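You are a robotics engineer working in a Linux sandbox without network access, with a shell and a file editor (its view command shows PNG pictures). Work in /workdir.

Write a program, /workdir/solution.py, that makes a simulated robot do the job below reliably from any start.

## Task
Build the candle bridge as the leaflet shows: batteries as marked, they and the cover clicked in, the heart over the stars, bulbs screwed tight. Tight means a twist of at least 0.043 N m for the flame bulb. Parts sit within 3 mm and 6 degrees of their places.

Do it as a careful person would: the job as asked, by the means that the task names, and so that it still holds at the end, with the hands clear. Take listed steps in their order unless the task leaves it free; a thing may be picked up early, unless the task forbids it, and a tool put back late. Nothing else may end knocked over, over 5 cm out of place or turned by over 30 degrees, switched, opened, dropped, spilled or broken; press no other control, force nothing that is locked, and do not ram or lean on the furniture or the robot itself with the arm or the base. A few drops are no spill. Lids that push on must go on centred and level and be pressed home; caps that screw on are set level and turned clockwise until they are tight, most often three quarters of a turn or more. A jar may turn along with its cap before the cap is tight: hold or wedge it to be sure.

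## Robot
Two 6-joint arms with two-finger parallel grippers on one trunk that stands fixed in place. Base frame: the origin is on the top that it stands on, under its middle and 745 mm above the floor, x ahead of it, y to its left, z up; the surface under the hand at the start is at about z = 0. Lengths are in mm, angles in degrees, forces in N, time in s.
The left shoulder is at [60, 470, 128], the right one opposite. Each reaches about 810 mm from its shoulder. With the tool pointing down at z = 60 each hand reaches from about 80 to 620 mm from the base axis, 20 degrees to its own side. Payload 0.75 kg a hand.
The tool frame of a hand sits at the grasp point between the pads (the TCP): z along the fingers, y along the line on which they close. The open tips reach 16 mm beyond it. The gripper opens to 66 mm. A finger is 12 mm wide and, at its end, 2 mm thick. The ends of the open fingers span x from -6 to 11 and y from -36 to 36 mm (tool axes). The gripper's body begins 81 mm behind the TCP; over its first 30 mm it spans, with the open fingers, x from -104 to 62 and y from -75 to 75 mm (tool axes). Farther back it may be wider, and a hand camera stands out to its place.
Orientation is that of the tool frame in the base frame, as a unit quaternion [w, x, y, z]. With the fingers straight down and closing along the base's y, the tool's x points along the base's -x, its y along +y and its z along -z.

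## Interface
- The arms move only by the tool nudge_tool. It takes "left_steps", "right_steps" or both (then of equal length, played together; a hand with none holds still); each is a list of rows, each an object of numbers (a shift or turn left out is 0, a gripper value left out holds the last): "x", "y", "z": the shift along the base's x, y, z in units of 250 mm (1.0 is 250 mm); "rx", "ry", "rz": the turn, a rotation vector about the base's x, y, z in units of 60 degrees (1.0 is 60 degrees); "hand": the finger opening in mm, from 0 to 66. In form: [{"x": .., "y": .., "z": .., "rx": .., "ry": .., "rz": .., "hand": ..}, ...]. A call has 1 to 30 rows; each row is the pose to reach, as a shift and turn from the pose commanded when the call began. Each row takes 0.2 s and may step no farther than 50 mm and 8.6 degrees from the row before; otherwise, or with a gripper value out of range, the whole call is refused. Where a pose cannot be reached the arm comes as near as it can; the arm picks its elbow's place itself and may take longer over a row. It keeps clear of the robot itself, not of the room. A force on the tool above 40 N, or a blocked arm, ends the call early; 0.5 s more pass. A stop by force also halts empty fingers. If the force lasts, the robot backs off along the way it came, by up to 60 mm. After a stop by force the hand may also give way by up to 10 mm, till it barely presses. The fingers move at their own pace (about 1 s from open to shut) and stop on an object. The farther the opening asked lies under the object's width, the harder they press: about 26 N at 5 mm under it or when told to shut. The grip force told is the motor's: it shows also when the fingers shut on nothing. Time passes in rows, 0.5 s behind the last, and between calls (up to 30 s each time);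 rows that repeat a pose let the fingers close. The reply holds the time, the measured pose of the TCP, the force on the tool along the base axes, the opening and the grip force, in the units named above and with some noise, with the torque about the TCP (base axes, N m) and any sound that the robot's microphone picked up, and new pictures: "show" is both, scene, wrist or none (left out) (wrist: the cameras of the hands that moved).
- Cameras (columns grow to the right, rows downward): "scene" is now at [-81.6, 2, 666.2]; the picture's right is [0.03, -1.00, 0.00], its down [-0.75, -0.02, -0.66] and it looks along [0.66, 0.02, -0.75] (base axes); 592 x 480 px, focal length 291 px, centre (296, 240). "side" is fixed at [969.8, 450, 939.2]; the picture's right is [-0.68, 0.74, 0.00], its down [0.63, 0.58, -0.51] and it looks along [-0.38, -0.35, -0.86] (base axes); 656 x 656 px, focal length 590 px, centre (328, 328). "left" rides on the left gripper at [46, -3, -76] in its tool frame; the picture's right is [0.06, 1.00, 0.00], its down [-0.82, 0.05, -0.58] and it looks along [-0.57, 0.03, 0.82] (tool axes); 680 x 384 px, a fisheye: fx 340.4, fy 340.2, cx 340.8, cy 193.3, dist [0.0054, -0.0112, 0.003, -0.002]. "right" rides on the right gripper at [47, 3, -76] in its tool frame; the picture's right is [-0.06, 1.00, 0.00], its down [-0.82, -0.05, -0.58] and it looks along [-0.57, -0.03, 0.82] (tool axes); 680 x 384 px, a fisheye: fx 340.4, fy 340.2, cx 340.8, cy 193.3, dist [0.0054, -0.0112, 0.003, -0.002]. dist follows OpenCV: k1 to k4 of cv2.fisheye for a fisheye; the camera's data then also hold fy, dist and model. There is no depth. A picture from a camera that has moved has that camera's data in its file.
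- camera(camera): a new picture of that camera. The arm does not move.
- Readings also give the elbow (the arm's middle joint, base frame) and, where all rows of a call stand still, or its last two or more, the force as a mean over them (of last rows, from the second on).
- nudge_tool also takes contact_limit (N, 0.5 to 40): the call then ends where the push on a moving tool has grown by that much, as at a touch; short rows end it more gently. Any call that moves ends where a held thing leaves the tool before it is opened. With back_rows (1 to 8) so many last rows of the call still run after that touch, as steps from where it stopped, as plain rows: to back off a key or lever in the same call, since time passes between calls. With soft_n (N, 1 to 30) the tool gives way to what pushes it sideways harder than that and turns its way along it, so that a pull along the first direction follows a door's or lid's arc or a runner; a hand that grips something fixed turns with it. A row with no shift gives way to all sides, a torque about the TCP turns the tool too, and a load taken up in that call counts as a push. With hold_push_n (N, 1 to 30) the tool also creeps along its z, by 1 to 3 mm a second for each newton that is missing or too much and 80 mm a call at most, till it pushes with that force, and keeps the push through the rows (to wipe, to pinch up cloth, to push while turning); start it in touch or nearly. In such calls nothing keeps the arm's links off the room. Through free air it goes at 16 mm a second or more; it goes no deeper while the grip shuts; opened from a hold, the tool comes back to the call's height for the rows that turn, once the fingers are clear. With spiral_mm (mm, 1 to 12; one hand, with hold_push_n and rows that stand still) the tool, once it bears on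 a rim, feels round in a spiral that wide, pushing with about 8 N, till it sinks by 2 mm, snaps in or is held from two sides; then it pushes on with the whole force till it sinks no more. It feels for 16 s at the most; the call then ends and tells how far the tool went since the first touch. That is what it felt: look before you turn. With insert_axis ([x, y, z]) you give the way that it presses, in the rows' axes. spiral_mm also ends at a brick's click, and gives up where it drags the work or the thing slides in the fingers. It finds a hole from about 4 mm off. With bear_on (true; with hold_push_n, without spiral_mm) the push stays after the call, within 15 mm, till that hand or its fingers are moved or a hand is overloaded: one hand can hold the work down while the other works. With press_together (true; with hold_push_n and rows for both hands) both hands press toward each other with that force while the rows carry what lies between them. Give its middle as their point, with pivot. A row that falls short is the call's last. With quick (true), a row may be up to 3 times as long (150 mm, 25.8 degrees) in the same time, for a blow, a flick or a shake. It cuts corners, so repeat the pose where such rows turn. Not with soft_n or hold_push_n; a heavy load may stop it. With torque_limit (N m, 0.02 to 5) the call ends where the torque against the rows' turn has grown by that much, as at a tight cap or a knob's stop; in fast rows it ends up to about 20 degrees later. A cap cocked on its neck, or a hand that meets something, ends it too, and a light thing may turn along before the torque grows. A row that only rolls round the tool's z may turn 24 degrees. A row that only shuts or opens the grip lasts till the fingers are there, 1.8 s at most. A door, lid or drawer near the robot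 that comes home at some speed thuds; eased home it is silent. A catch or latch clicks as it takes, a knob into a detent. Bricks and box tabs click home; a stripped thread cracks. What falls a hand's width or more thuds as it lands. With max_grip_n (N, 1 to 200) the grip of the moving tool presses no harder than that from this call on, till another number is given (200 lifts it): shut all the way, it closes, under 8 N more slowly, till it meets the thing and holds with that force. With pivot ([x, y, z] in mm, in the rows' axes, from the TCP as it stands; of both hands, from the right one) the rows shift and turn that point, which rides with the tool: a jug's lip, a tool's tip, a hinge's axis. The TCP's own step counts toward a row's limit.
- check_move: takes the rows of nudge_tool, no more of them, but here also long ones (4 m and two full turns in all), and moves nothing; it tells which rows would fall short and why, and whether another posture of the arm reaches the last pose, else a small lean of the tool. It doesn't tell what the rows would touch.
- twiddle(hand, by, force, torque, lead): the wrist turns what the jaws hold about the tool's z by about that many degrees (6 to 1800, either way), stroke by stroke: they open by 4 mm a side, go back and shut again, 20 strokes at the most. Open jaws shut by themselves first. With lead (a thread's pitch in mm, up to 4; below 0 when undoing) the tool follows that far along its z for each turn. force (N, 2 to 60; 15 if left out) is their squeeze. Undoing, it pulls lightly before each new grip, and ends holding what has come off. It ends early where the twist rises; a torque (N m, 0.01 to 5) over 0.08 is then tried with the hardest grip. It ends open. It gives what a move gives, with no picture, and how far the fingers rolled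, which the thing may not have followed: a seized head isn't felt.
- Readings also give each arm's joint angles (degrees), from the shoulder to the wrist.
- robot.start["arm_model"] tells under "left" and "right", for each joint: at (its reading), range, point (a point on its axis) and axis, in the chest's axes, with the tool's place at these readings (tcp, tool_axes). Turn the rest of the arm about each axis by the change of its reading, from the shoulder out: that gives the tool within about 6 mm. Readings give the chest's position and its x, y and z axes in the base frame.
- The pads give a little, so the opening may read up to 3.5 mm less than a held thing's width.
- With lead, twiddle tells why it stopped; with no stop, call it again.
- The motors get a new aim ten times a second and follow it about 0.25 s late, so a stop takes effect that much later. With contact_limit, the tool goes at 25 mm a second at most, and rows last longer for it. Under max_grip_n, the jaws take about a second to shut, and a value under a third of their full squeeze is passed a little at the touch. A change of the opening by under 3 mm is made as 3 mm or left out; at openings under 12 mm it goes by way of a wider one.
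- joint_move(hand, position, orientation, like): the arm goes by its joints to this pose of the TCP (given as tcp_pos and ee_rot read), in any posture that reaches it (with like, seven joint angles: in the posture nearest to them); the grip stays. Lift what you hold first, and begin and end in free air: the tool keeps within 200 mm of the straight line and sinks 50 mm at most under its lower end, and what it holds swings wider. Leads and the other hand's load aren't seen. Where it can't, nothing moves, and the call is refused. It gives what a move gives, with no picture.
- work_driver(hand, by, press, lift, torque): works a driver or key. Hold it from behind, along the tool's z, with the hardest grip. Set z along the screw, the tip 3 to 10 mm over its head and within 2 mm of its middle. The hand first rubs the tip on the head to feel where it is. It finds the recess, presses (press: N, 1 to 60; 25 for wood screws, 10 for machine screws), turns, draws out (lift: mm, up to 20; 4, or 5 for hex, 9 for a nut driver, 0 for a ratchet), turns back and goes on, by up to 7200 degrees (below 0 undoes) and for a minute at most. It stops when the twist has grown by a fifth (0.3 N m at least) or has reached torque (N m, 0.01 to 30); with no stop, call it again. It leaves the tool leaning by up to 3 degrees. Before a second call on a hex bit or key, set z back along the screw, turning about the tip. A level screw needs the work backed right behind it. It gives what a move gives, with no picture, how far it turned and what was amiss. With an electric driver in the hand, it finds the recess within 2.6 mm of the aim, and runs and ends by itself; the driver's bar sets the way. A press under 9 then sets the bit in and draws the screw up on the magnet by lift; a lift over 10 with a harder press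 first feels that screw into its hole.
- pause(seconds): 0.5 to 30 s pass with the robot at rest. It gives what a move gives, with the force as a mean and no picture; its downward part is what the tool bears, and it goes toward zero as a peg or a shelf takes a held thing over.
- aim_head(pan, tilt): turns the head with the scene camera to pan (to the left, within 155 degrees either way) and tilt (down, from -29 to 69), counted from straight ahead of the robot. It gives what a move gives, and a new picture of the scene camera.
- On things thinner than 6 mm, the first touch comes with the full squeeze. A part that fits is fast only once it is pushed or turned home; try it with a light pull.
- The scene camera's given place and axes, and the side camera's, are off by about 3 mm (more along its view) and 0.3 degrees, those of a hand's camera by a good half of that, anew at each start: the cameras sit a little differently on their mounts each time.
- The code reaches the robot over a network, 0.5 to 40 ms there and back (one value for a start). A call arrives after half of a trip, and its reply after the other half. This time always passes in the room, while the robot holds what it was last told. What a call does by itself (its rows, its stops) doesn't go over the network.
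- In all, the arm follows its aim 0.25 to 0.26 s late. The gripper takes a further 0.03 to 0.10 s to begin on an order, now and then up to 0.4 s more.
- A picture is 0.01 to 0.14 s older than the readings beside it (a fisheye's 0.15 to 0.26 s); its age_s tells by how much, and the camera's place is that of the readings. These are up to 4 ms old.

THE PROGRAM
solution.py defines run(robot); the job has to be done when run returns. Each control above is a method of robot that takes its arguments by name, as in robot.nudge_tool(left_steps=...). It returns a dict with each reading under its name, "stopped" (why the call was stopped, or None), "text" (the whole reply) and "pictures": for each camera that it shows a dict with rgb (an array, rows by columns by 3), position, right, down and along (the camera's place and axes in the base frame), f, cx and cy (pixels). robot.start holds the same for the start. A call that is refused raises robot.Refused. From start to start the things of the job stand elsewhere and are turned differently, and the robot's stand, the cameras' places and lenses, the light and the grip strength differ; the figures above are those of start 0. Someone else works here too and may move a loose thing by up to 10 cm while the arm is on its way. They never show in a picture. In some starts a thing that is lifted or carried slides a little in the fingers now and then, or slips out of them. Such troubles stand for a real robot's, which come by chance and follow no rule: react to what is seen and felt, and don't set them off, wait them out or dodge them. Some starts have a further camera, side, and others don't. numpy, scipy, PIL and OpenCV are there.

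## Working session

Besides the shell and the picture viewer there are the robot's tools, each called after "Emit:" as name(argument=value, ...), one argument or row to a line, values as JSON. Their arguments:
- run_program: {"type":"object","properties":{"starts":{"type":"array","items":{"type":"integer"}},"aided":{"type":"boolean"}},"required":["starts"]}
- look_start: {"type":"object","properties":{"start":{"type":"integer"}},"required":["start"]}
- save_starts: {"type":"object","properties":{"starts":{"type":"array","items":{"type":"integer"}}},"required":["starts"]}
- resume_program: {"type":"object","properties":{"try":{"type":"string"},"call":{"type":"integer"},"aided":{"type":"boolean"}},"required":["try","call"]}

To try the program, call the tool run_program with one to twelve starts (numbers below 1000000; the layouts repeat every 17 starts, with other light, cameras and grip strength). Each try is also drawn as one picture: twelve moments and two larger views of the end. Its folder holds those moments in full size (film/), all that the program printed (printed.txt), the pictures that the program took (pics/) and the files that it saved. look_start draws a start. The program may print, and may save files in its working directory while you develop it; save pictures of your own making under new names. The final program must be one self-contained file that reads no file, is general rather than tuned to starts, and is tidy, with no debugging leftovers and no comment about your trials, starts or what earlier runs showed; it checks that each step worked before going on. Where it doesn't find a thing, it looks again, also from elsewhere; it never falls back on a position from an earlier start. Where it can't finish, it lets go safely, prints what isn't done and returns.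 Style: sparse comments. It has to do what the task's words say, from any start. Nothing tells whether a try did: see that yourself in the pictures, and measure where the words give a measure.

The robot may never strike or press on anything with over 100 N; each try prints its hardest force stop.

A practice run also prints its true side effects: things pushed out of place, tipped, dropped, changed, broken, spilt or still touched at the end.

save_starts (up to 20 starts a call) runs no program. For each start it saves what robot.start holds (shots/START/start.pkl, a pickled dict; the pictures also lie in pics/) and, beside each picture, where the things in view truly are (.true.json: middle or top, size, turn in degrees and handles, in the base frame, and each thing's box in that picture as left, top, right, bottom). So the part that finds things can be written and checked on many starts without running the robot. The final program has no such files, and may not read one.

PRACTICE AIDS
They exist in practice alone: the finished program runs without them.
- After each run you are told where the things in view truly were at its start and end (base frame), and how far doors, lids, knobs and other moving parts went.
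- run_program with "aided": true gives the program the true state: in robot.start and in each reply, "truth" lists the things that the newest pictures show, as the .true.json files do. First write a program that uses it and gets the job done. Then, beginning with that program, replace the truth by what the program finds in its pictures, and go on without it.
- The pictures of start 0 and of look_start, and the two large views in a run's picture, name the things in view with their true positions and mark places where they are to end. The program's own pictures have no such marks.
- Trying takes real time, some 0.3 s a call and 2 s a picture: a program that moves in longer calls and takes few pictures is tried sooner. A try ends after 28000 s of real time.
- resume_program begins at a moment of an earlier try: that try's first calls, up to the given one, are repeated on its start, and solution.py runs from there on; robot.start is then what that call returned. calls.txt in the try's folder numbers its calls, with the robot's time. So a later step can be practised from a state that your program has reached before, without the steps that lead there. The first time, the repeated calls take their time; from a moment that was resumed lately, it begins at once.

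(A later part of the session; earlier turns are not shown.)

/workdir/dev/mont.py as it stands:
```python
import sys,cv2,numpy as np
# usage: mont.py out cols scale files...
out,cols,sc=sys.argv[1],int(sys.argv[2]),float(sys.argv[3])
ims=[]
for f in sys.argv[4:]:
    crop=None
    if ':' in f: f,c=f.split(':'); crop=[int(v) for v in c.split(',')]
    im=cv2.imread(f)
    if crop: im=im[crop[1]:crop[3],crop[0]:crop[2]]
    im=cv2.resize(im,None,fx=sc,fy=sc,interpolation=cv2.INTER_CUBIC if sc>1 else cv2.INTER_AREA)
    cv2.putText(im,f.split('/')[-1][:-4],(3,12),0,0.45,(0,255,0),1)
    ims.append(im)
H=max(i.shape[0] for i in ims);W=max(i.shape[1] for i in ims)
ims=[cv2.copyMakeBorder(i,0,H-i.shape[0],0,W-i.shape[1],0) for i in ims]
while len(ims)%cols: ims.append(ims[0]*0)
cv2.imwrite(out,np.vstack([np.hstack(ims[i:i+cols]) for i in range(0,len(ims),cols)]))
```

Emit:
run_program(
  starts=[13],
)

```text
start 13: the program ran to its end; ended at 150 s after 178 calls; force stops 0; side effects: none; picture: runs/004_start13/film.png
truly, at the start (base frame, mm): candle plinth middle [470.0, 70.0, 21.0], turned 90.0 degrees; stepped arch middle [493.0, -326.0, 101.0], turned -180.0 degrees; drip ring middle [614.0, 314.0, 10.0], turned 91.0 degrees; candle sleeve middle [612.0, 389.0, 37.0], turned 91.0 degrees; drip ring middle [550.0, 313.0, 10.0], turned 91.0 degrees; candle sleeve middle [548.0, 388.0, 37.0], turned 91.0 degrees; drip ring middle [486.0, 311.0, 10.0], turned 91.0 degrees; candle sleeve middle [484.0, 386.0, 37.0], turned 91.0 degrees; drip ring middle [422.0, 309.0, 10.0], turned 91.0 degrees; candle sleeve middle [420.0, 384.0, 37.0], turned 91.0 degrees; drip ring middle [358.0, 308.0, 10.0], turned 91.0 degrees; candle sleeve middle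 [356.0, 383.0, 37.0], turned 91.0 degrees; blue battery middle [608.0, -165.0, 17.0], turned 90.0 degrees; blue battery middle [538.0, -166.0, 17.0], turned 90.0 degrees; blue battery middle [468.0, -166.0, 17.0], turned 90.0 degrees; battery cover middle [492.0, -249.0, 15.0], turned -180.0 degrees
truly, at the end (base frame, mm): candle plinth middle [525.0, 83.0, 21.0], turned 89.0 degrees; stepped arch middle [493.0, -326.0, 101.0], turned -180.0 degrees; drip ring middle [614.0, 314.0, 10.0], turned 91.0 degrees; candle sleeve middle [612.0, 389.0, 37.0], turned 91.0 degrees; drip ring middle [550.0, 313.0, 10.0], turned 91.0 degrees; candle sleeve middle [548.0, 388.0, 37.0], turned 91.0 degrees; drip ring middle [486.0, 311.0, 10.0], turned 91.0 degrees; candle sleeve middle [484.0, 386.0, 37.0], turned 91.0 degrees; drip ring middle [422.0, 309.0, 10.0], turned 91.0 degrees; candle sleeve middle [420.0, 384.0, 37.0], turned 91.0 degrees; drip ring middle [358.0, 308.0, 10.0], turned 91.0 degrees; candle sleeve middle [356.0, 383.0, 37.0], turned 91.0 degrees; blue battery middle [608.0, -165.0, 17.0], turned 90.0 degrees; blue battery middle [538.0, -166.0, 17.0], turned 90.0 degrees; blue battery middle [468.0, -166.0, 17.0], turned 90.0 degrees; battery cover middle [492.0, -249.0, 15.0], turned -180.0 degrees
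r [-4.4  0.4  5.3] [0.9 0.  0. ] f [0.9 1.4 3.8] o 66.0 q [34.8 31.5  0.  75.5  0.8 72.6 34.6] None
pic 23
right cmd [ 450. -185.  120.] err [ -2.7  -4.9 -12.7] [-0.2  1.5 -0.1] f [ 1.9  1.  -5.2] o 66.0 q [35.6 27.   0.  74.8  0.8 79.6 35.5] None
right cmd [ 470. -185.  120.] err [-3.5 -0.1  3.2] [-0.1  2.  -0.2] f [-12.4  -7.8  -4.1] o 66.0 q [ 34.6  30.6   0.   65.7   1.   85.4 -55.3] None
pic 24
right cmd [ 500. -185.   60.] err [-4.8 -3.2  1. ] [-0.4  2.5 -0.4] f [-12.1  -6.8  -0.9] o 66.0 q [ 32.5  38.5   0.   64.    1.   79.8 -57.3] None
pic 25
right cmd [ 450. -185.  140.] err [ 1.7 -1.8 -7.8] [ 0.3  0.9 -0.1] f [9.8 7.4 0. ] o 66.0 q [35.5 26.6  0.  70.5  0.8 83.4 35.5] None
right cmd [ 470. -240.  120.] err [-1.1 -0.9 -3.8] [0.1 1.4 0.4] f [11.   7.  -0.1] o 66.0 q [ 33.5  14.1   0.   95.1 -12.1  55.6  38.6] None
pic 26
right cmd [ 450. -185.  140.] err [-2.5 -1.9  3.8] [ 0.6 -0.1 -0.2] f [-10.1  -7.   -3.6] o 66.0 q [36.  24.9  0.  71.2  0.5 83.6 36. ] None
right cmd [ 470. -200.  140.] err [-4.  -0.7  3. ] [-1.1 -0.5  0.4] f [-11.7  -7.6  -3.6] o 66.0 q [ 34.1  27.    0.   67.9  -1.2  85.3 123.7] None
pic 27
right cmd [ 470. -200.  200.] err [-3.4  0.9  2.4] [-0.5 -0.4  0.3] f [-12.1 -10.4  -6.5] o 66.0 q [ 38.7  36.    0.   42.6 -13.1 110.4 124.7] None
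pic 28
right cmd [ 470. -200.  260.] err [-1.1 -1.3  2.9] [ 0.3  0.2 -0. ] f [-8.4 -5.1 -4.4] o 66.0 q [ 33.1  32.5   0.   35.3   0.5 112.2  33.3] None
right cmd [ 470. -346.  260.] err [ 2.2 -1.1 -4.3] [ 0.5  1.1 -0.1] f [13.9  3.6  6.1] o 66.0 q [ 16.3  15.7   0.   63.8   0.8 101.4  16.5] None
pic 29
right cmd [ 470. -480.  260.] err [ 2.8 -0.3 -2.7] [ 1.3  2.2 -0.3] f [11.5  0.8  3.1] o 66.0 q [ -2.   12.8   0.   67.7   1.2 101.7 -46.5] None
right cmd [ 470. -480.  230.] err [ 0.6 -1.8  1.4] [ 0.7  2.8 -0.6] f [10.6 -0.5  5.6] o 66.0 q [ -2.   12.3   0.   73.4   0.6  97.2 -91.3] None
pic 30
right cmd [ 470. -500.  160.] err [-0.3 -2.8  7.6] [-0.2  1.4  0.7] f [ 1.1 -0.2  1.9] o 66.0 q [ -19.5   17.5    0.    84.9   32.    91.9 -112.8] None
pic 31
right cmd [ 470. -420.  160.] err [ 0.8 -4.1 -1.7] [0.2 2.5 1.3] f [11.1 -3.4 -0.4] o 66.0 q [ -12.8   17.6    0.    91.2   42.8   88.1 -111.4] None
pic 32
right cmd [ 360. -420.   90.] err [-3.7 -1.6  4.5] [0.5 2.  1.2] f [ 8.7 -2.7 -2.2] o 66.0 q [ -17.2    4.8    0.   123.9   43.6   75.9 -128.2] None
pic 33
right cmd [ 360. -480.  260.] err [-1.8  0.2 -0.1] [1.3 2.8 0. ] f [ 0.7 -0.9 -3.9] o 66.0 q [ -2.7  -9.4   0.   94.5   1.2  97.7 -92.6] None
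```

```bash
cd /workdir; cat > dev/pk.py <<'E'
import sys,pickle,glob,cv2,os
d=sys.argv[1]
for f in glob.glob(d+'/*.pkl'):
    r=pickle.load(open(f,'rb'))
    if isinstance(r,dict) and r.get('pictures'):
        cv2.imwrite(f[:-4]+'.png',list(r['pictures'].values())[0]['rgb'][:,:,::-1])
E
python3 dev/pk.py runs/004_start13; D=runs/004_start13; python3 dev/mont.py tmp/a.png 3 0.95 $D/v0[0-9].png $D/v1[01].png; grep -n SKIP $D/printed.txt; head -26 $D/printed.txt | cut -c1-150;  head -5 $D/calls.txt | cut -c1-300
```

```text
right cmd [ 300. -200.  330.] err [2.8 3.5 3.3] [0.2 0.1 0. ] f [6.5 9.7 6.2] o 66.0 q [ 48.3   5.4   0.   62.7   0.3 111.9  48.4] None
right cmd [ 380. -420.  330.] err [-1.4 -1.5  5. ] [ 0.8  0.7 -0. ] f [1.1 0.8 0.4] o 66.0 q [  8.1  -3.2   0.   72.9   1.  110.9   8.5] None
left cmd [400. 250. 250.] err [-4.1 -0.3  0.1] [ 0.3  0.8 -0.1] f [-9.6  5.6 -5.5] o 66.0 q [33.2  9.2  0.  74.   0.1 97.6 33.1] None
left cmd [490. 130. 150.] err [-3.4  2.4 -4.8] [ 0.2  0.3 -0.1] f [-16.2  13.5  -5.9] o 66.0 q [38.3 42.9  0.  39.9  0.1 97.7 38.2] None
left cmd [490. 130.  80.] err [-1.5  0.7 -0.5] [-0.1  0.1  0. ] f [ 4.2 -3.2  4.3] o 66.0 q [38.3 42.9  0.  52.4  0.1 84.7 38.2] None
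pic 0
left cmd [500.  70.  80.] err [ -1.6   1.9 -11.9] [ 0.7  0.8 -0.1] f [ 8.6 -7.6  1.4] o 66.0 q [41.9 42.8  0.  56.   1.  67.3 41.4] None
pic 1
left cmd [500.   0.  80.] err [-3.4  2.7 -6.4] [0.1 0.1 0. ] f [ 4.  -4.   3.6] o 66.0 q [47.3 42.6  0.  59.3 -1.5 48.5 47.9] None
pic 2
left cmd [470.  70.  90.] err [ -1.3   1.6 -20.4] [ 0.6  0.9 -0.3] f [ 11.  -14.   -2.2] o 66.0 q [ 52.   35.3   0.   73.  -27.6  56.4  64. ] None
pic 3
left cmd [450.  70.  75.] err [ -2.8   3.2 -16.2] [ 1.5  1.  -0.3] f [  8.  -14.8  -4.5] o 66.0 q [ 58.1  32.1   0.   87.6 -53.1  48.3  89.8] None
pic 4
left cmd [470.  70. 160.] err [ 0.   3.4 -7.2] [ 0.6 -0.1  0.2] f [-12.6  12.3  -4.4] o 66.0 q [44.1 34.9  0.  53.9 -0.3 76.7 44.3] None
pic 5
left cmd [470. 130.  90.] err [-3.  -1.   0.4] [-0.6  0.9  0.1] f [ 0.2 -0.5  3.4] o 66.0 q [ 39.6  38.8   0.   57.8   1.   83.8 -46.4] None
pic 6
left cmd [475.  60.  80.] err [-7.3  5.1 -6.6] [ 0.9  1.8 -0.1] f [-14.   11.6  -1.1] o 66.0 q [ 41.   42.4   0.   55.7  11.5  73.4 -47.5] None
pic 7
left cmd [475.  70. 160.] err [ -4.4   1.6 -20.3] [ 1.2  2.8 -0.4] f [-0.6 -0.5 -5.5] o 66.0 q [ 40.1  42.2   0.   43.4  11.6  86.9 -45.8] None
pic 8
left cmd [470. 200.  80.] err [ -4.9   3.2 -10.8] [0.3 2.4 0.3] f [14.7 -9.9 -0.3] o 66.0 q [ 33.   30.9   0.   75.8   1.   75.5 -53. ] None
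pic 9
left cmd [420. 150. 150.] err [ -2.4   2.3 -17.6] [1.6 2.8 0.4] f [ 1.2 -0.7 -6.1] o 66.0 q [ 41.3  27.4   0.   69.3   0.7  86.4 -98.3] None
left cmd [440. 130. 100.] err [-5.1  5.2 -4.7] [1.5 1.7 0.4] f [-10.6   9.7  -1.3] o 66.0 q [  41.7   33.4    0.    66.3    0.1   82.6 -127.8] None
1 1.8 s nudge_tool
2 3.5 s nudge_tool
3 5.1 s nudge_tool
4 6.6 s nudge_tool
5 7.5 s nudge_tool
```

View /workdir/tmp/a.png

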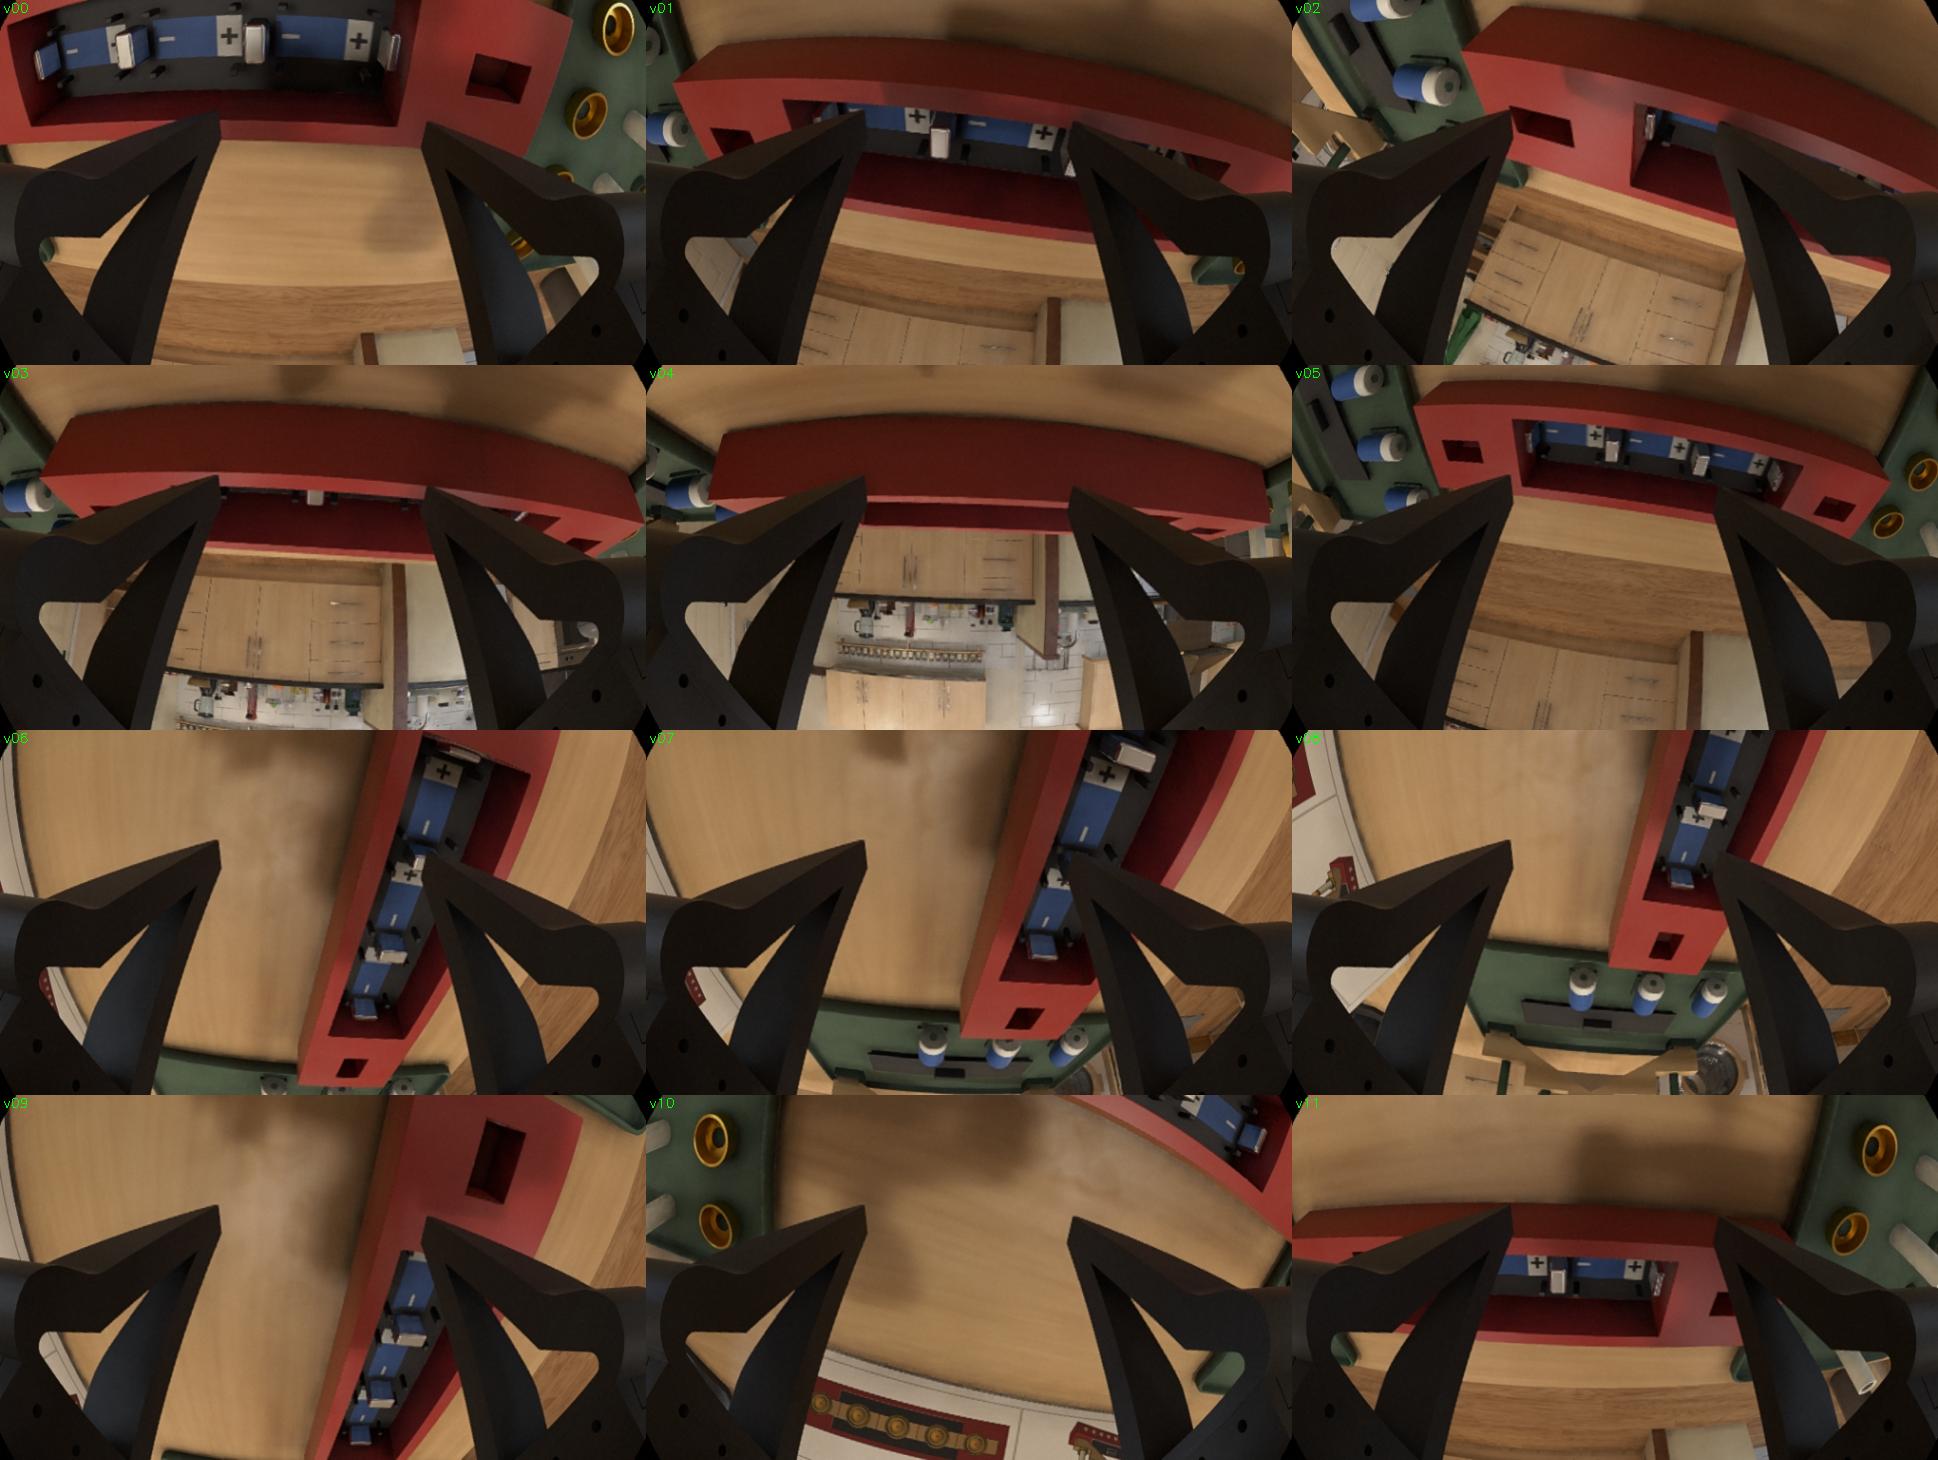

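```bash
cd /workdir; D=runs/004_start13; python3 dev/mont.py tmp/a.png 3 0.95 $D/v1[5-9].png $D/v20.png $D/f25.png $D/f12.png $D/f00.png;  python3 dev/mont.py tmp/b.png 3 0.95 $D/v2[3-9].png $D/v3[0-3].png; python3 -c "
import pickle,numpy as np
np.set_printoptions(precision=1,suppress=True,linewidth=200)
from scipy.spatial.transform import Rotation as Rot
log=pickle.load(open('$D/steps.pkl','rb'))
for ax,c,p,R,f,q in log[::2]: print(ax,c,p,Rot.from_matrix(R@np.diag([-1,1,-1])).as_rotvec(degrees=True),f,np.array(q)[[0,1,3,4,5,6]])
"
```

```text
0 [472. 130. 100.] [467.2 130.2  95.2] [ 0.2  0.3 -0.3] [-13.8  11.1  -3.1] [39.8 38.5 57.3  0.2 84.6 39.4]
0 [476. 130. 100.] [471.2 130.9  95.7] [ 0.1  0.3 -0.1] [-15.6  12.   -3.3] [39.4 39.2 56.   0.2 85.2 39.3]
0 [480. 130. 100.] [474.9 131.2  95.5] [ 0.2  0.5 -0.1] [-15.   12.   -3.7] [39.2 40.  54.7  0.2 85.8 39. ]
0 [484. 130. 100.] [480.3 131.3  94.5] [ 0.2  0.3 -0.1] [-15.   12.5  -3.4] [38.8 41.1 52.8  0.2 86.5 38.7]
0 [484. 130. 100.] [482.  131.6  95. ] [ 0.2  0.5 -0.1] [-1.4  1.3  1. ] [38.7 41.5 52.1  0.2 86.9 38.5]
0 [480. 130. 100.] [479.4 132.5  89.4] [ 0.6  1.  -0.1] [ 14.  -10.3   2.1] [38.7 41.4 53.2  0.2 86.5 38.5]
0 [476. 130. 100.] [475.5 133.   82.6] [ 1.   1.5 -0.1] [ 19.3 -15.3   1.2] [39.  41.4 54.6  0.2 85.8 38.8]
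0 [472. 130. 100.] [470.7 132.2  83.5] [ 0.9  1.4 -0.2] [ 18.2 -15.3   0.6] [39.4 40.4 56.3  0.2 85.1 39.2]
0 [468. 130. 100.] [466.1 132.1  82.6] [ 1.   1.5 -0.2] [ 17.8 -14.6   1. ] [39.7 39.6 57.9  0.2 84.3 39.4]
0 [464. 130. 100.] [462.1 132.   84. ] [ 1.   1.4 -0.2] [ 16.4 -14.5   0.6] [40.  38.7 59.2  0.2 83.9 39.7]
0 [460. 130. 100.] [458.2 132.6  84.6] [ 1.   1.4 -0.1] [ 16.9 -13.2   0.8] [40.2 37.8 60.6  0.2 83.3 40. ]
0 [460. 130. 100.] [456.7 132.1  83.9] [ 1.   1.4 -0.1] [12.2 -9.  -0.3] [40.4 37.7 61.   0.2 83.  40.2]
0 [464. 130. 100.] [459.  131.3  88.2] [ 0.7  1.  -0.1] [-6.5  6.2 -5. ] [40.3 37.7 60.3  0.2 83.3 40.1]
0 [468. 130. 100.] [463.7 131.9  95.2] [ 0.3  0.5 -0.1] [-13.7  11.1  -3.7] [39.9 37.7 58.8  0.2 84.1 39.7]
1 [470. 132. 100.] [467.1 132.5  95.2] [ 0.2  0.5 -0.1] [-2.   1.9 -0.4] [39.6 38.1 58.1  0.2 84.3 39.4]
1 [470. 136. 100.] [467.6 136.3  91.7] [ 0.3  0.8 -0.1] [10.1 -8.8  3. ] [39.2 38.1 58.8  0.2 84.  39. ]
1 [470. 140. 100.] [467.7 140.9  86.6] [ 0.8  1.1 -0.1] [ 14.1 -11.9   0.9] [38.9 38.1 59.8  0.2 83.6 38.7]
1 [470. 144. 100.] [467.5 144.2  83.4] [ 0.9  1.4 -0.1] [ 16.4 -14.    0.1] [38.6 37.9 60.8  0.2 83.1 38.4]
1 [470. 144. 100.] [467.2 146.2  83.8] [ 0.9  1.4 -0.1] [ 8.5 -5.1 -2.7] [38.4 37.5 61.4  0.2 82.8 38.3]
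1 [470. 140. 100.] [466.9 143.8  85.3] [ 0.8  1.1 -0.1] [-6.2  4.7 -5.2] [38.6 37.5 61.1  0.2 82.9 38.4]
1 [470. 136. 100.] [467.4 139.4  90.7] [ 0.3  0.7 -0.2] [-9.9  8.9 -4. ] [39.  37.5 60.   0.2 83.3 38.8]
1 [470. 132. 100.] [466.8 135.   94.7] [ 0.2  0.5 -0.2] [-13.9  11.5  -3.3] [39.4 37.7 58.9  0.2 83.9 39.1]
1 [470. 128. 100.] [468.  131.6  94.9] [ 0.2  0.5 -0.2] [-14.8  12.6  -2.5] [39.6 38.5 57.5  0.2 84.5 39.4]
1 [470. 124. 100.] [467.9 127.7  94.7] [ 0.2  0.5 -0.2] [-14.2  11.2  -3.6] [39.9 39.2 56.3  0.2 85.1 39.7]
1 [470. 120. 100.] [467.2 123.6  95.2] [ 0.2  0.5 -0.1] [-12.1  10.1  -2.7] [40.3 39.7 55.2  0.2 85.6 40.1]
1 [470. 120. 100.] [467.6 121.9  95.1] [ 0.2  0.5 -0.1] [-9.3  8.2 -1.1] [40.4 40.1 54.6  0.2 85.8 40.2]
1 [470. 124. 100.] [467.3 124.2  90.5] [ 0.3  0.7 -0.1] [10.  -8.7  2.1] [40.3 40.1 55.5  0.2 85.4 40.2]
1 [470. 128. 100.] [466.8 127.4  86.3] [ 0.8  1.1 -0.1] [ 15.3 -13.    1. ] [40.  40.  56.3  0.2 85.1 39.9]
2 [470. 130. 102.] [466.7 131.1  82.6] [ 1.   1.5 -0.1] [10.3 -8.1 -2.9] [39.7 39.9 57.3  0.2 84.6 39.5]
2 [470. 130. 106.] [465.5 132.5  84.4] [ 1.3  1.8 -0.1] [ 3.1 -1.5 -5.6] [39.7 39.7 57.3  0.2 85.2 39.5]
2 [470. 130. 110.] [466.  131.9  89.2] [ 1.1  1.7 -0.1] [ 1.1 -0.5 -5.4] [39.7 39.7 56.5  0.2 86.  39.5]
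2 [470. 130. 114.] [466.  132.1  93.5] [ 1.3  1.8 -0.1] [-0.2 -0.1 -5.8] [39.7 39.6 55.7  0.2 86.8 39.5]
2 [470. 130. 114.] [465.9 132.1  95.3] [ 1.3  1.7 -0.1] [ 9.7 -9.  -1.6] [39.7 39.6 55.5  0.2 87.1 39.5]
2 [470. 130. 110.] [467.1 131.2  93.6] [ 0.9  1.4 -0.1] [ 17.1 -13.9   2.2] [39.7 39.5 55.9  0.2 86.3 39.5]
2 [470. 130. 106.] [466.7 131.4  90.4] [ 0.9  1.3 -0.1] [ 13.9 -12.    0.6] [39.7 39.5 56.6  0.2 85.6 39.5]
2 [470. 130. 102.] [467.9 130.3  90.4] [ 0.6  1.  -0.1] [ 9.2 -8.8  1.6] [39.7 39.4 56.7  0.2 85.1 39.5]
2 [470. 130.  98.] [467.6 130.8  86.2] [ 0.6  1.  -0.1] [ 12.4 -10.3   2.5] [39.7 39.4 57.5  0.2 84.3 39.5]
2 [470. 130.  94.] [467.5 130.9  84.5] [ 0.5  0.9 -0.1] [ 11.7 -10.2   1.1] [39.7 39.4 57.9  0.2 83.8 39.5]
2 [470. 130.  90.] [468.  130.4  83.3] [ 0.5  0.7 -0.1] [10.1 -8.4  2.5] [39.7 39.3 58.2  0.2 83.3 39.5]
2 [470. 130.  90.] [467.9 130.4  81.8] [ 0.3  0.6 -0.1] [ 2.  -2.  -0.4] [39.7 39.3 58.5  0.2 82.9 39.5]
2 [470. 130.  94.] [466.8 131.5  81.9] [ 0.7  1.  -0.1] [-7.4  5.5 -3.8] [39.7 39.3 58.5  0.2 83.5 39.5]
2 [470. 130.  98.] [466.1 132.   83.6] [ 0.8  1.3 -0.1] [-7.2  4.7 -3.8] [39.7 39.3 58.2  0.2 84.  39.5]
```

View /workdir/tmp/a.png

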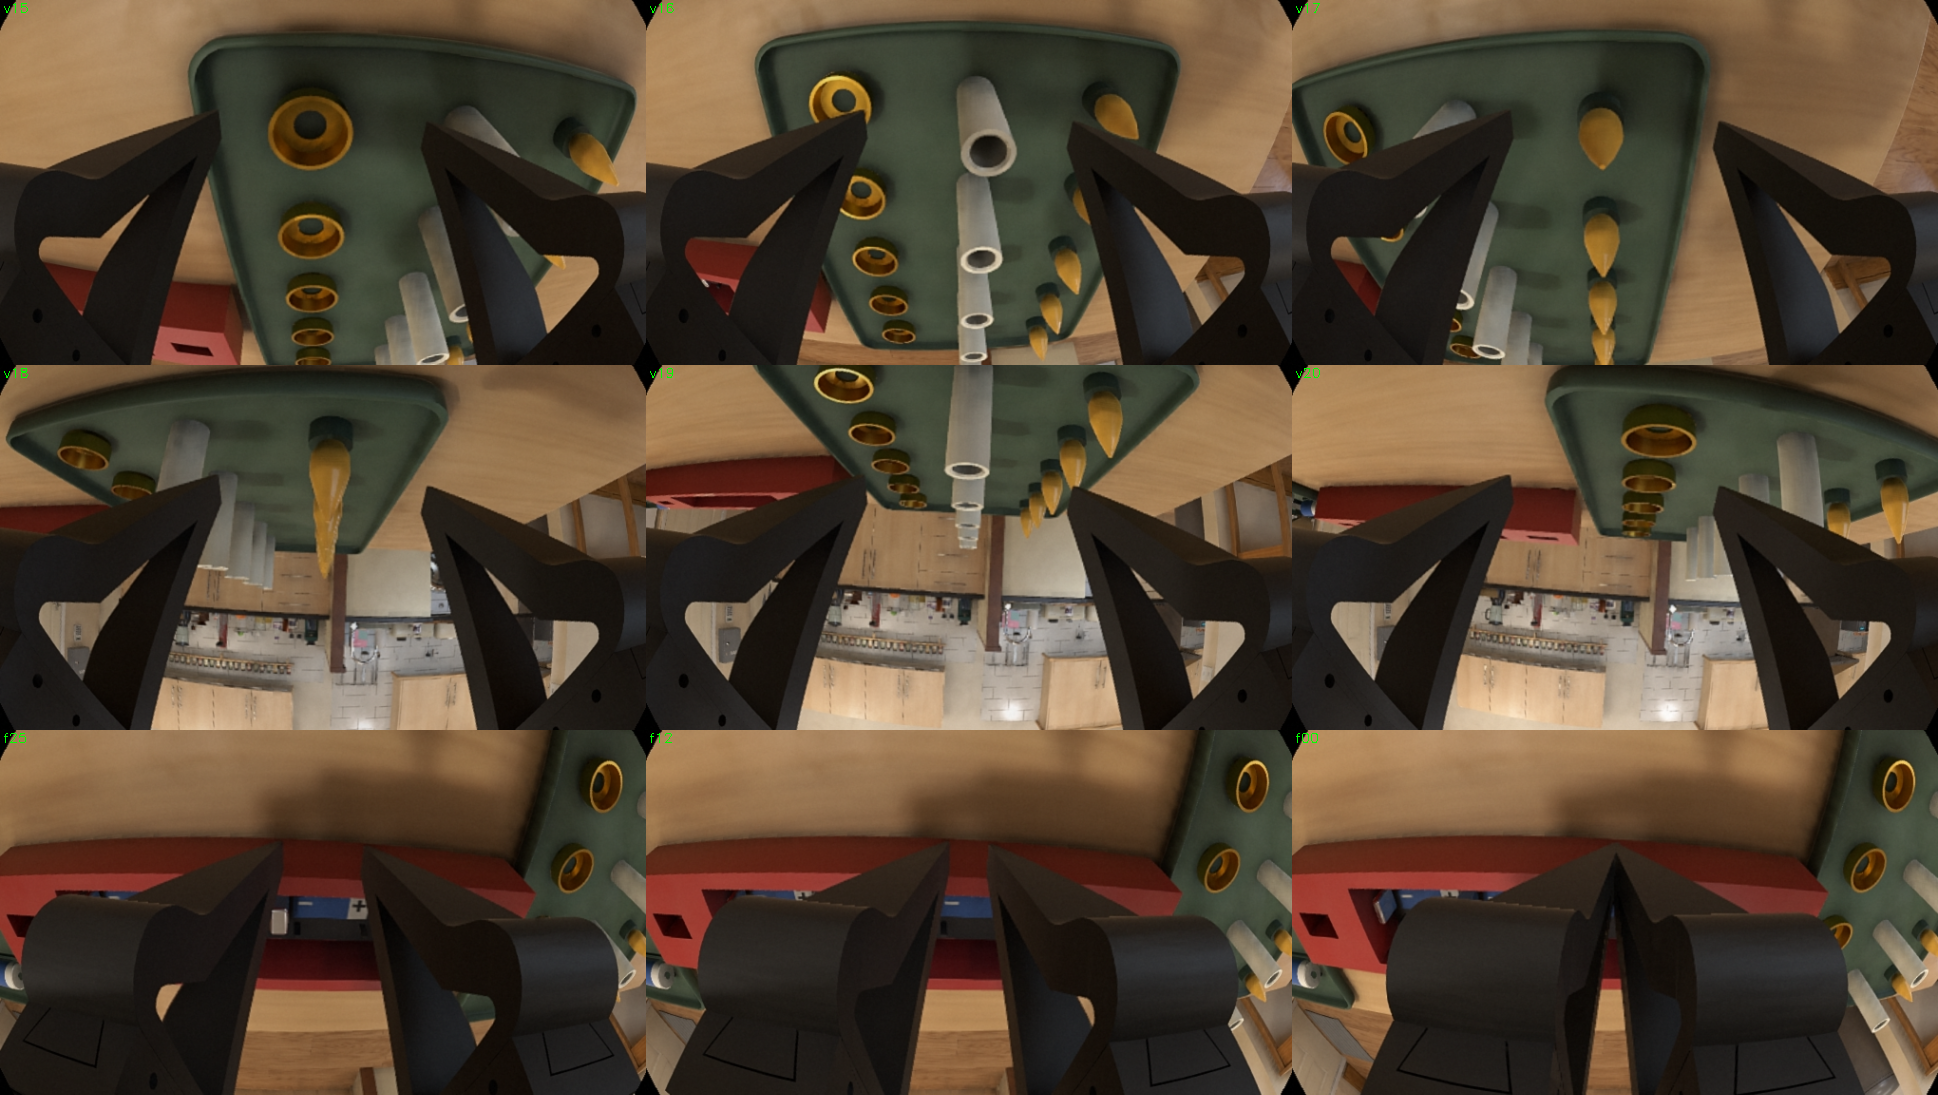

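View /workdir/tmp/b.png

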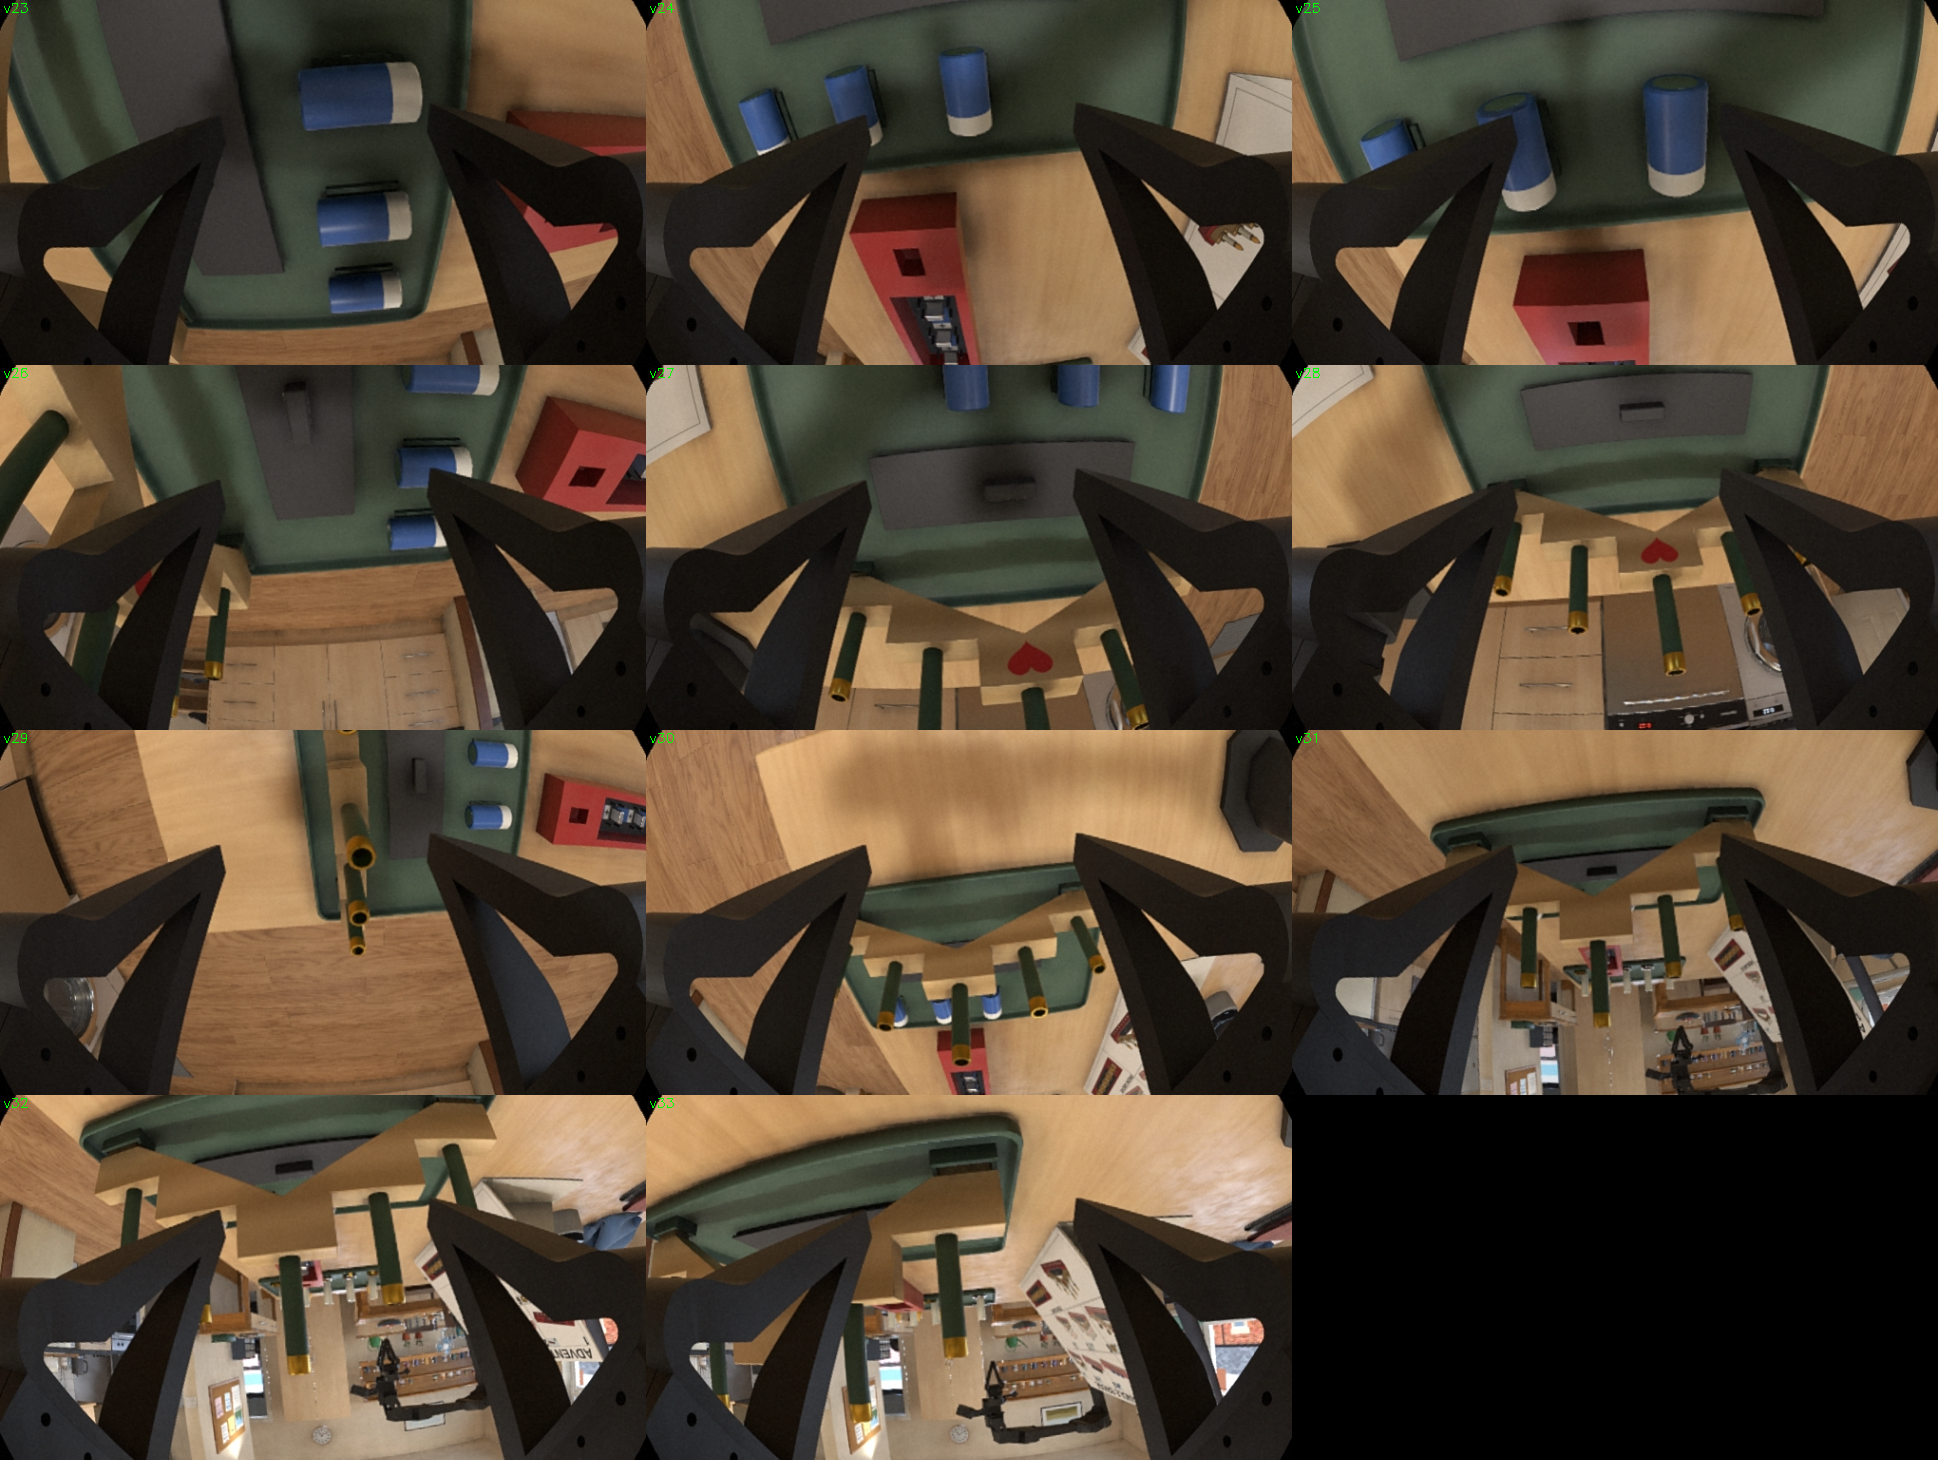

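```bash
cd /workdir
cat > dev/vis0.py <<'E'
import numpy as np, cv2, pickle, json
from scipy.spatial.transform import Rotation as Rot
from scipy.optimize import least_squares
from scipy.ndimage import map_coordinates
np.set_printoptions(precision=2, suppress=True, linewidth=200)
def rz(a): return Rot.from_euler('z', a, degrees=True).as_matrix()
def ry(a): return Rot.from_euler('y', a, degrees=True).as_matrix()
def rx(a): return Rot.from_euler('x', a, degrees=True).as_matrix()
def quat(q): return Rot.from_quat([q[1], q[2], q[3], q[0]]).as_matrix()
def rv(R): return Rot.from_matrix(R).as_rotvec(degrees=True)
def mat(v): return Rot.from_rotvec(v, degrees=True).as_matrix()
class Cam:
    def __init__(s, d):
        s.d = d; s.rgb = d['rgb']
        s.p = np.array(d['position'], float)
        u, _, v = np.linalg.svd(np.c_[d['right'], d['down'], d['along']]); s.R = u @ v
        s.f = np.array([d['f'], d.get('fy', d['f'])]); s.c = np.array([d['cx'], d['cy']]) - .5
        s.k = d.get('dist')
    def proj(s, P, p=None, R=None):
        q = (np.asarray(P, float) - (s.p if p is None else p)) @ (s.R if R is None else R)
        if s.k is None: return q[..., :2] / q[..., 2:] * s.f + s.c
        r = np.hypot(q[..., 0], q[..., 1]) + 1e-9
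        t = np.arctan2(r, q[..., 2]); t2 = t * t; k = s.k
        return q[..., :2] * (t * (1 + t2 * (k[0] + t2 * (k[1] + t2 * (k[2] + t2 * k[3])))) / r)[..., None] * s.f + s.c
    def ray(s, uv):
        m = (np.asarray(uv, float) - s.c) / s.f
        if s.k is None: d = np.concatenate([m, np.ones_like(m[..., :1])], -1)
        else:
            r = np.hypot(m[..., 0], m[..., 1]) + 1e-9; t = r.copy(); k = s.k
            for _ in range(6):
                t2 = t * t; t = r / (1 + t2 * (k[0] + t2 * (k[1] + t2 * (k[2] + t2 * k[3]))))
            d = np.concatenate([m * (np.sin(t) / r)[..., None], np.cos(t)[..., None]], -1)
        d = d @ s.R.T
        return d / np.linalg.norm(d, axis=-1, keepdims=True)
    def on(s, uv, z, n=(0, 0, 1)):
        d = s.ray(uv); n = np.array(n, float)
        return s.p + d * ((z - s.p @ n) / (d @ n))[..., None]
def load(f):
    r = pickle.load(open(f, 'rb')); side = list(r['pictures'])[0]
    c = Cam(r['pictures'][side]); c.rep = r; c.side = side
    return c
def rectify(c, o, ex, ey, xr, yr, s=4):
    x, y = np.meshgrid(np.arange(xr[0], xr[1], 1 / s), np.arange(yr[1], yr[0], -1 / s))
    uv = c.proj(np.array(o) + x[..., None] * np.array(ex) + y[..., None] * np.array(ey)).astype(np.float32)
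    im = cv2.remap(c.rgb[:, :, ::-1], uv[..., 0], uv[..., 1], cv2.INTER_CUBIC)
    im = (255 * (im / 255.) ** .7).astype(np.uint8)
    for v in range(int(np.ceil(xr[0] / 10) * 10), int(xr[1]), 10):
        X = int((v - xr[0]) * s); cv2.line(im, (X, 0), (X, 6), (0, 255, 0)); 
        if v % 20 == 0: cv2.putText(im, str(v), (X - 8, 18), 0, .35, (0, 255, 0))
    for v in range(int(np.ceil(yr[0] / 10) * 10), int(yr[1]), 10):
        Y = int((yr[1] - v) * s); cv2.line(im, (0, Y), (6, Y), (0, 255, 0)); cv2.putText(im, str(v), (8, Y + 3), 0, .35, (0, 255, 0))
    return im
def seg(a, b, n):
    a, b = np.array(a, float), np.array(b, float); t = (np.arange(n) + .5) / n
    return a + t[:, None] * (b - a), np.tile((b - a) / np.linalg.norm(b - a), (n, 1))
def rect(cx, l, w, z, step=4):
    c = [(cx - l / 2, -w / 2, z), (cx + l / 2, -w / 2, z), (cx + l / 2, w / 2, z), (cx - l / 2, w / 2, z)]
    return [seg(c[i], c[(i + 1) % 4], step[i % 2]) for i in range(4)]
def fingermask(c):
    g = cv2.GaussianBlur(c.rgb, (0, 0), 1.5).astype(float)
    m = ((g.max(2) < 62) & (g[..., 0] < 1.7 * g[..., 1] + 2)).astype(np.uint8)
    m = cv2.morphologyEx(m, cv2.MORPH_OPEN, np.ones((5, 5)))
    return m
E
cat > dev/g1.py <<'E'
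import sys; sys.path.insert(0,'dev')
from vis0 import *
D='runs/004_start13/'
def model(g):
    e=rect(0,336,76,42,(60,14))+rect(0,g[0],g[1],42,(36,12))+rect(g[2],g[3],g[4],42,(6,4))+rect(-g[2],g[3],g[4],42,(6,4))
    return np.vstack([a for a,b in e]),np.vstack([b for a,b in e])
polyL=np.array([[0,185],[90,180],[230,112],[238,150],[165,384],[0,384]]);polyR=np.array([[680,195],[600,200],[448,122],[438,158],[512,384],[680,384]])
M=np.zeros((384,680),np.uint8);cv2.fillPoly(M,[polyL,polyR],1);M=cv2.dilate(M,np.ones((15,15)))
def search(c,uv,n,w):
    L=np.log(cv2.GaussianBlur(c.rgb.astype(np.float32),(0,0),.8)+15)
    t=np.arange(-w,w+.01,.5); pts=uv[:,None]+n[:,None]*t[None,:,None]
    pr=np.stack([map_coordinates(c.rgb[...,k].astype(float),[pts[...,1],pts[...,0]],order=1) for k in range(3)],-1)
    from scipy.ndimage import gaussian_filter1d as gf
    g=np.linalg.norm(gf(pr,2,axis=1,order=1),axis=2)
    i=np.argmax((g*np.exp(-(t/w)**2))[:,1:-1],1)+1; k=np.arange(len(i))
    a,b,cc=g[k,i-1],g[k,i],g[k,i+1]; o=t[i]+.5*np.clip(.5*(a-cc)/(a-2*b+cc-1e-9),-1,1)
    ok=(uv[:,0]>8)&(uv[:,0]<672)&(uv[:,1]>4)&(uv[:,1]<380)&(b>1.2)
    ok[ok]&=M[uv[ok,1].astype(int),uv[ok,0].astype(int)]==0
    return o,ok
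if __name__=='__main__':
    names=['v00','v01','v02','v05','v06','v07','v08','v09','v11']
    cams=[load(D+n+'.pkl') for n in names]
    for c,n in zip(cams,names):
        o,y=([470,70,0],90) if n=='v00' else ([525,83,0],89)
        c.p=rz(y).T@(c.p-o); c.R=rz(y).T@c.R; c.p0,c.R0=c.p.copy(),c.R.copy()
    g=np.array([180,54,136,30,18.])
    for w in (24,18,12,8,5,4,3,3):
        P,T=model(g); obs=[]
        for c in cams:
            uv=c.proj(P); t=c.proj(P+T*.5)-uv; t/=np.linalg.norm(t,axis=1)[:,None]; n=np.c_[t[:,1],-t[:,0]]
            o,ok=search(c,uv,n,w); obs.append((uv+n*o[:,None],n,ok))
        def res(x):
            P,_=model(x[:5]); r=[(x[:5]-g)*(1 if w>8 else .01)]
            for i,(c,(q,n,ok)) in enumerate(zip(cams,obs)):
                d=x[5+6*i:11+6*i]; r.append(((c.proj(P,c.p+d[:3],mat(d[3:])@c.R)-q)*n).sum(1)[ok]); r.append(d*.05)
            return np.concatenate(r)
        s=least_squares(res,np.r_[g,np.zeros(6*len(cams))],loss='cauchy',f_scale=max(.5,w/6),max_nfev=25); g=s.x[:5]
        for i,c in enumerate(cams):
            d=s.x[5+6*i:11+6*i]; c.p=c.p+d[:3]; c.R=mat(d[3:])@c.R
        print(w,g,np.median(abs(s.fun)))
    ims=[]
    for c,n in zip(cams,names):
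        print(n,c.p-c.p0,rv(c.R@c.R0.T))
        im=c.rgb[:,:,::-1].copy()
        for u in c.proj(model(g)[0]): cv2.circle(im,tuple(int(v) for v in np.round(u)),1,(0,255,0),-1)
        ims.append(im)
    cv2.imwrite('tmp/a.png',np.vstack([np.hstack(ims[i:i+3]) for i in (0,3,6)]))
    pickle.dump(dict(zip(names,cams)),open('tmp/cams_plinth.pkl','wb'))
E
python3 dev/g1.py
```

```text
24 [183.25  57.01 134.59  31.15  18.56] 1.0588740925793734
18 [183.45  56.46 134.42  30.84  18.88] 0.2719472397856387
12 [183.87  56.44 134.74  30.87  18.92] 0.1861179838758591
8 [184.21  56.4  134.98  30.97  18.94] 0.14961736604380713
5 [184.28  56.39 134.97  30.99  18.93] 0.13638608220665419
4 [184.3   56.4  135.    31.04  18.93] 0.12866129681505767
3 [184.34  56.41 135.01  31.05  18.93] 0.1224274267725578
3 [184.37  56.41 135.02  31.05  18.93] 0.12204657527701143
v00 [-8.76  6.38  4.77] [-3.52 -3.4   1.11]
v01 [-7.21  6.51 -3.01] [-2.36 -3.33  0.56]
v02 [-9.36  9.98 -1.89] [-2.13 -1.97  0.22]
v05 [-10.22  11.19 -12.56] [-6.07 -3.24  1.44]
v06 [-7.32  7.24  2.89] [-3.03 -2.84  2.74]
v07 [-23.02   5.76   4.97] [-2.21 -5.62  1.33]
v08 [-35.32   5.06  -8.97] [-0.9  -3.35  1.81]
v09 [  3.31  11.28 -10.53] [-10.21  -1.36  -3.14]
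v11 [-1.02  9.61  1.73] [-3.31 -3.35  1.15]
```

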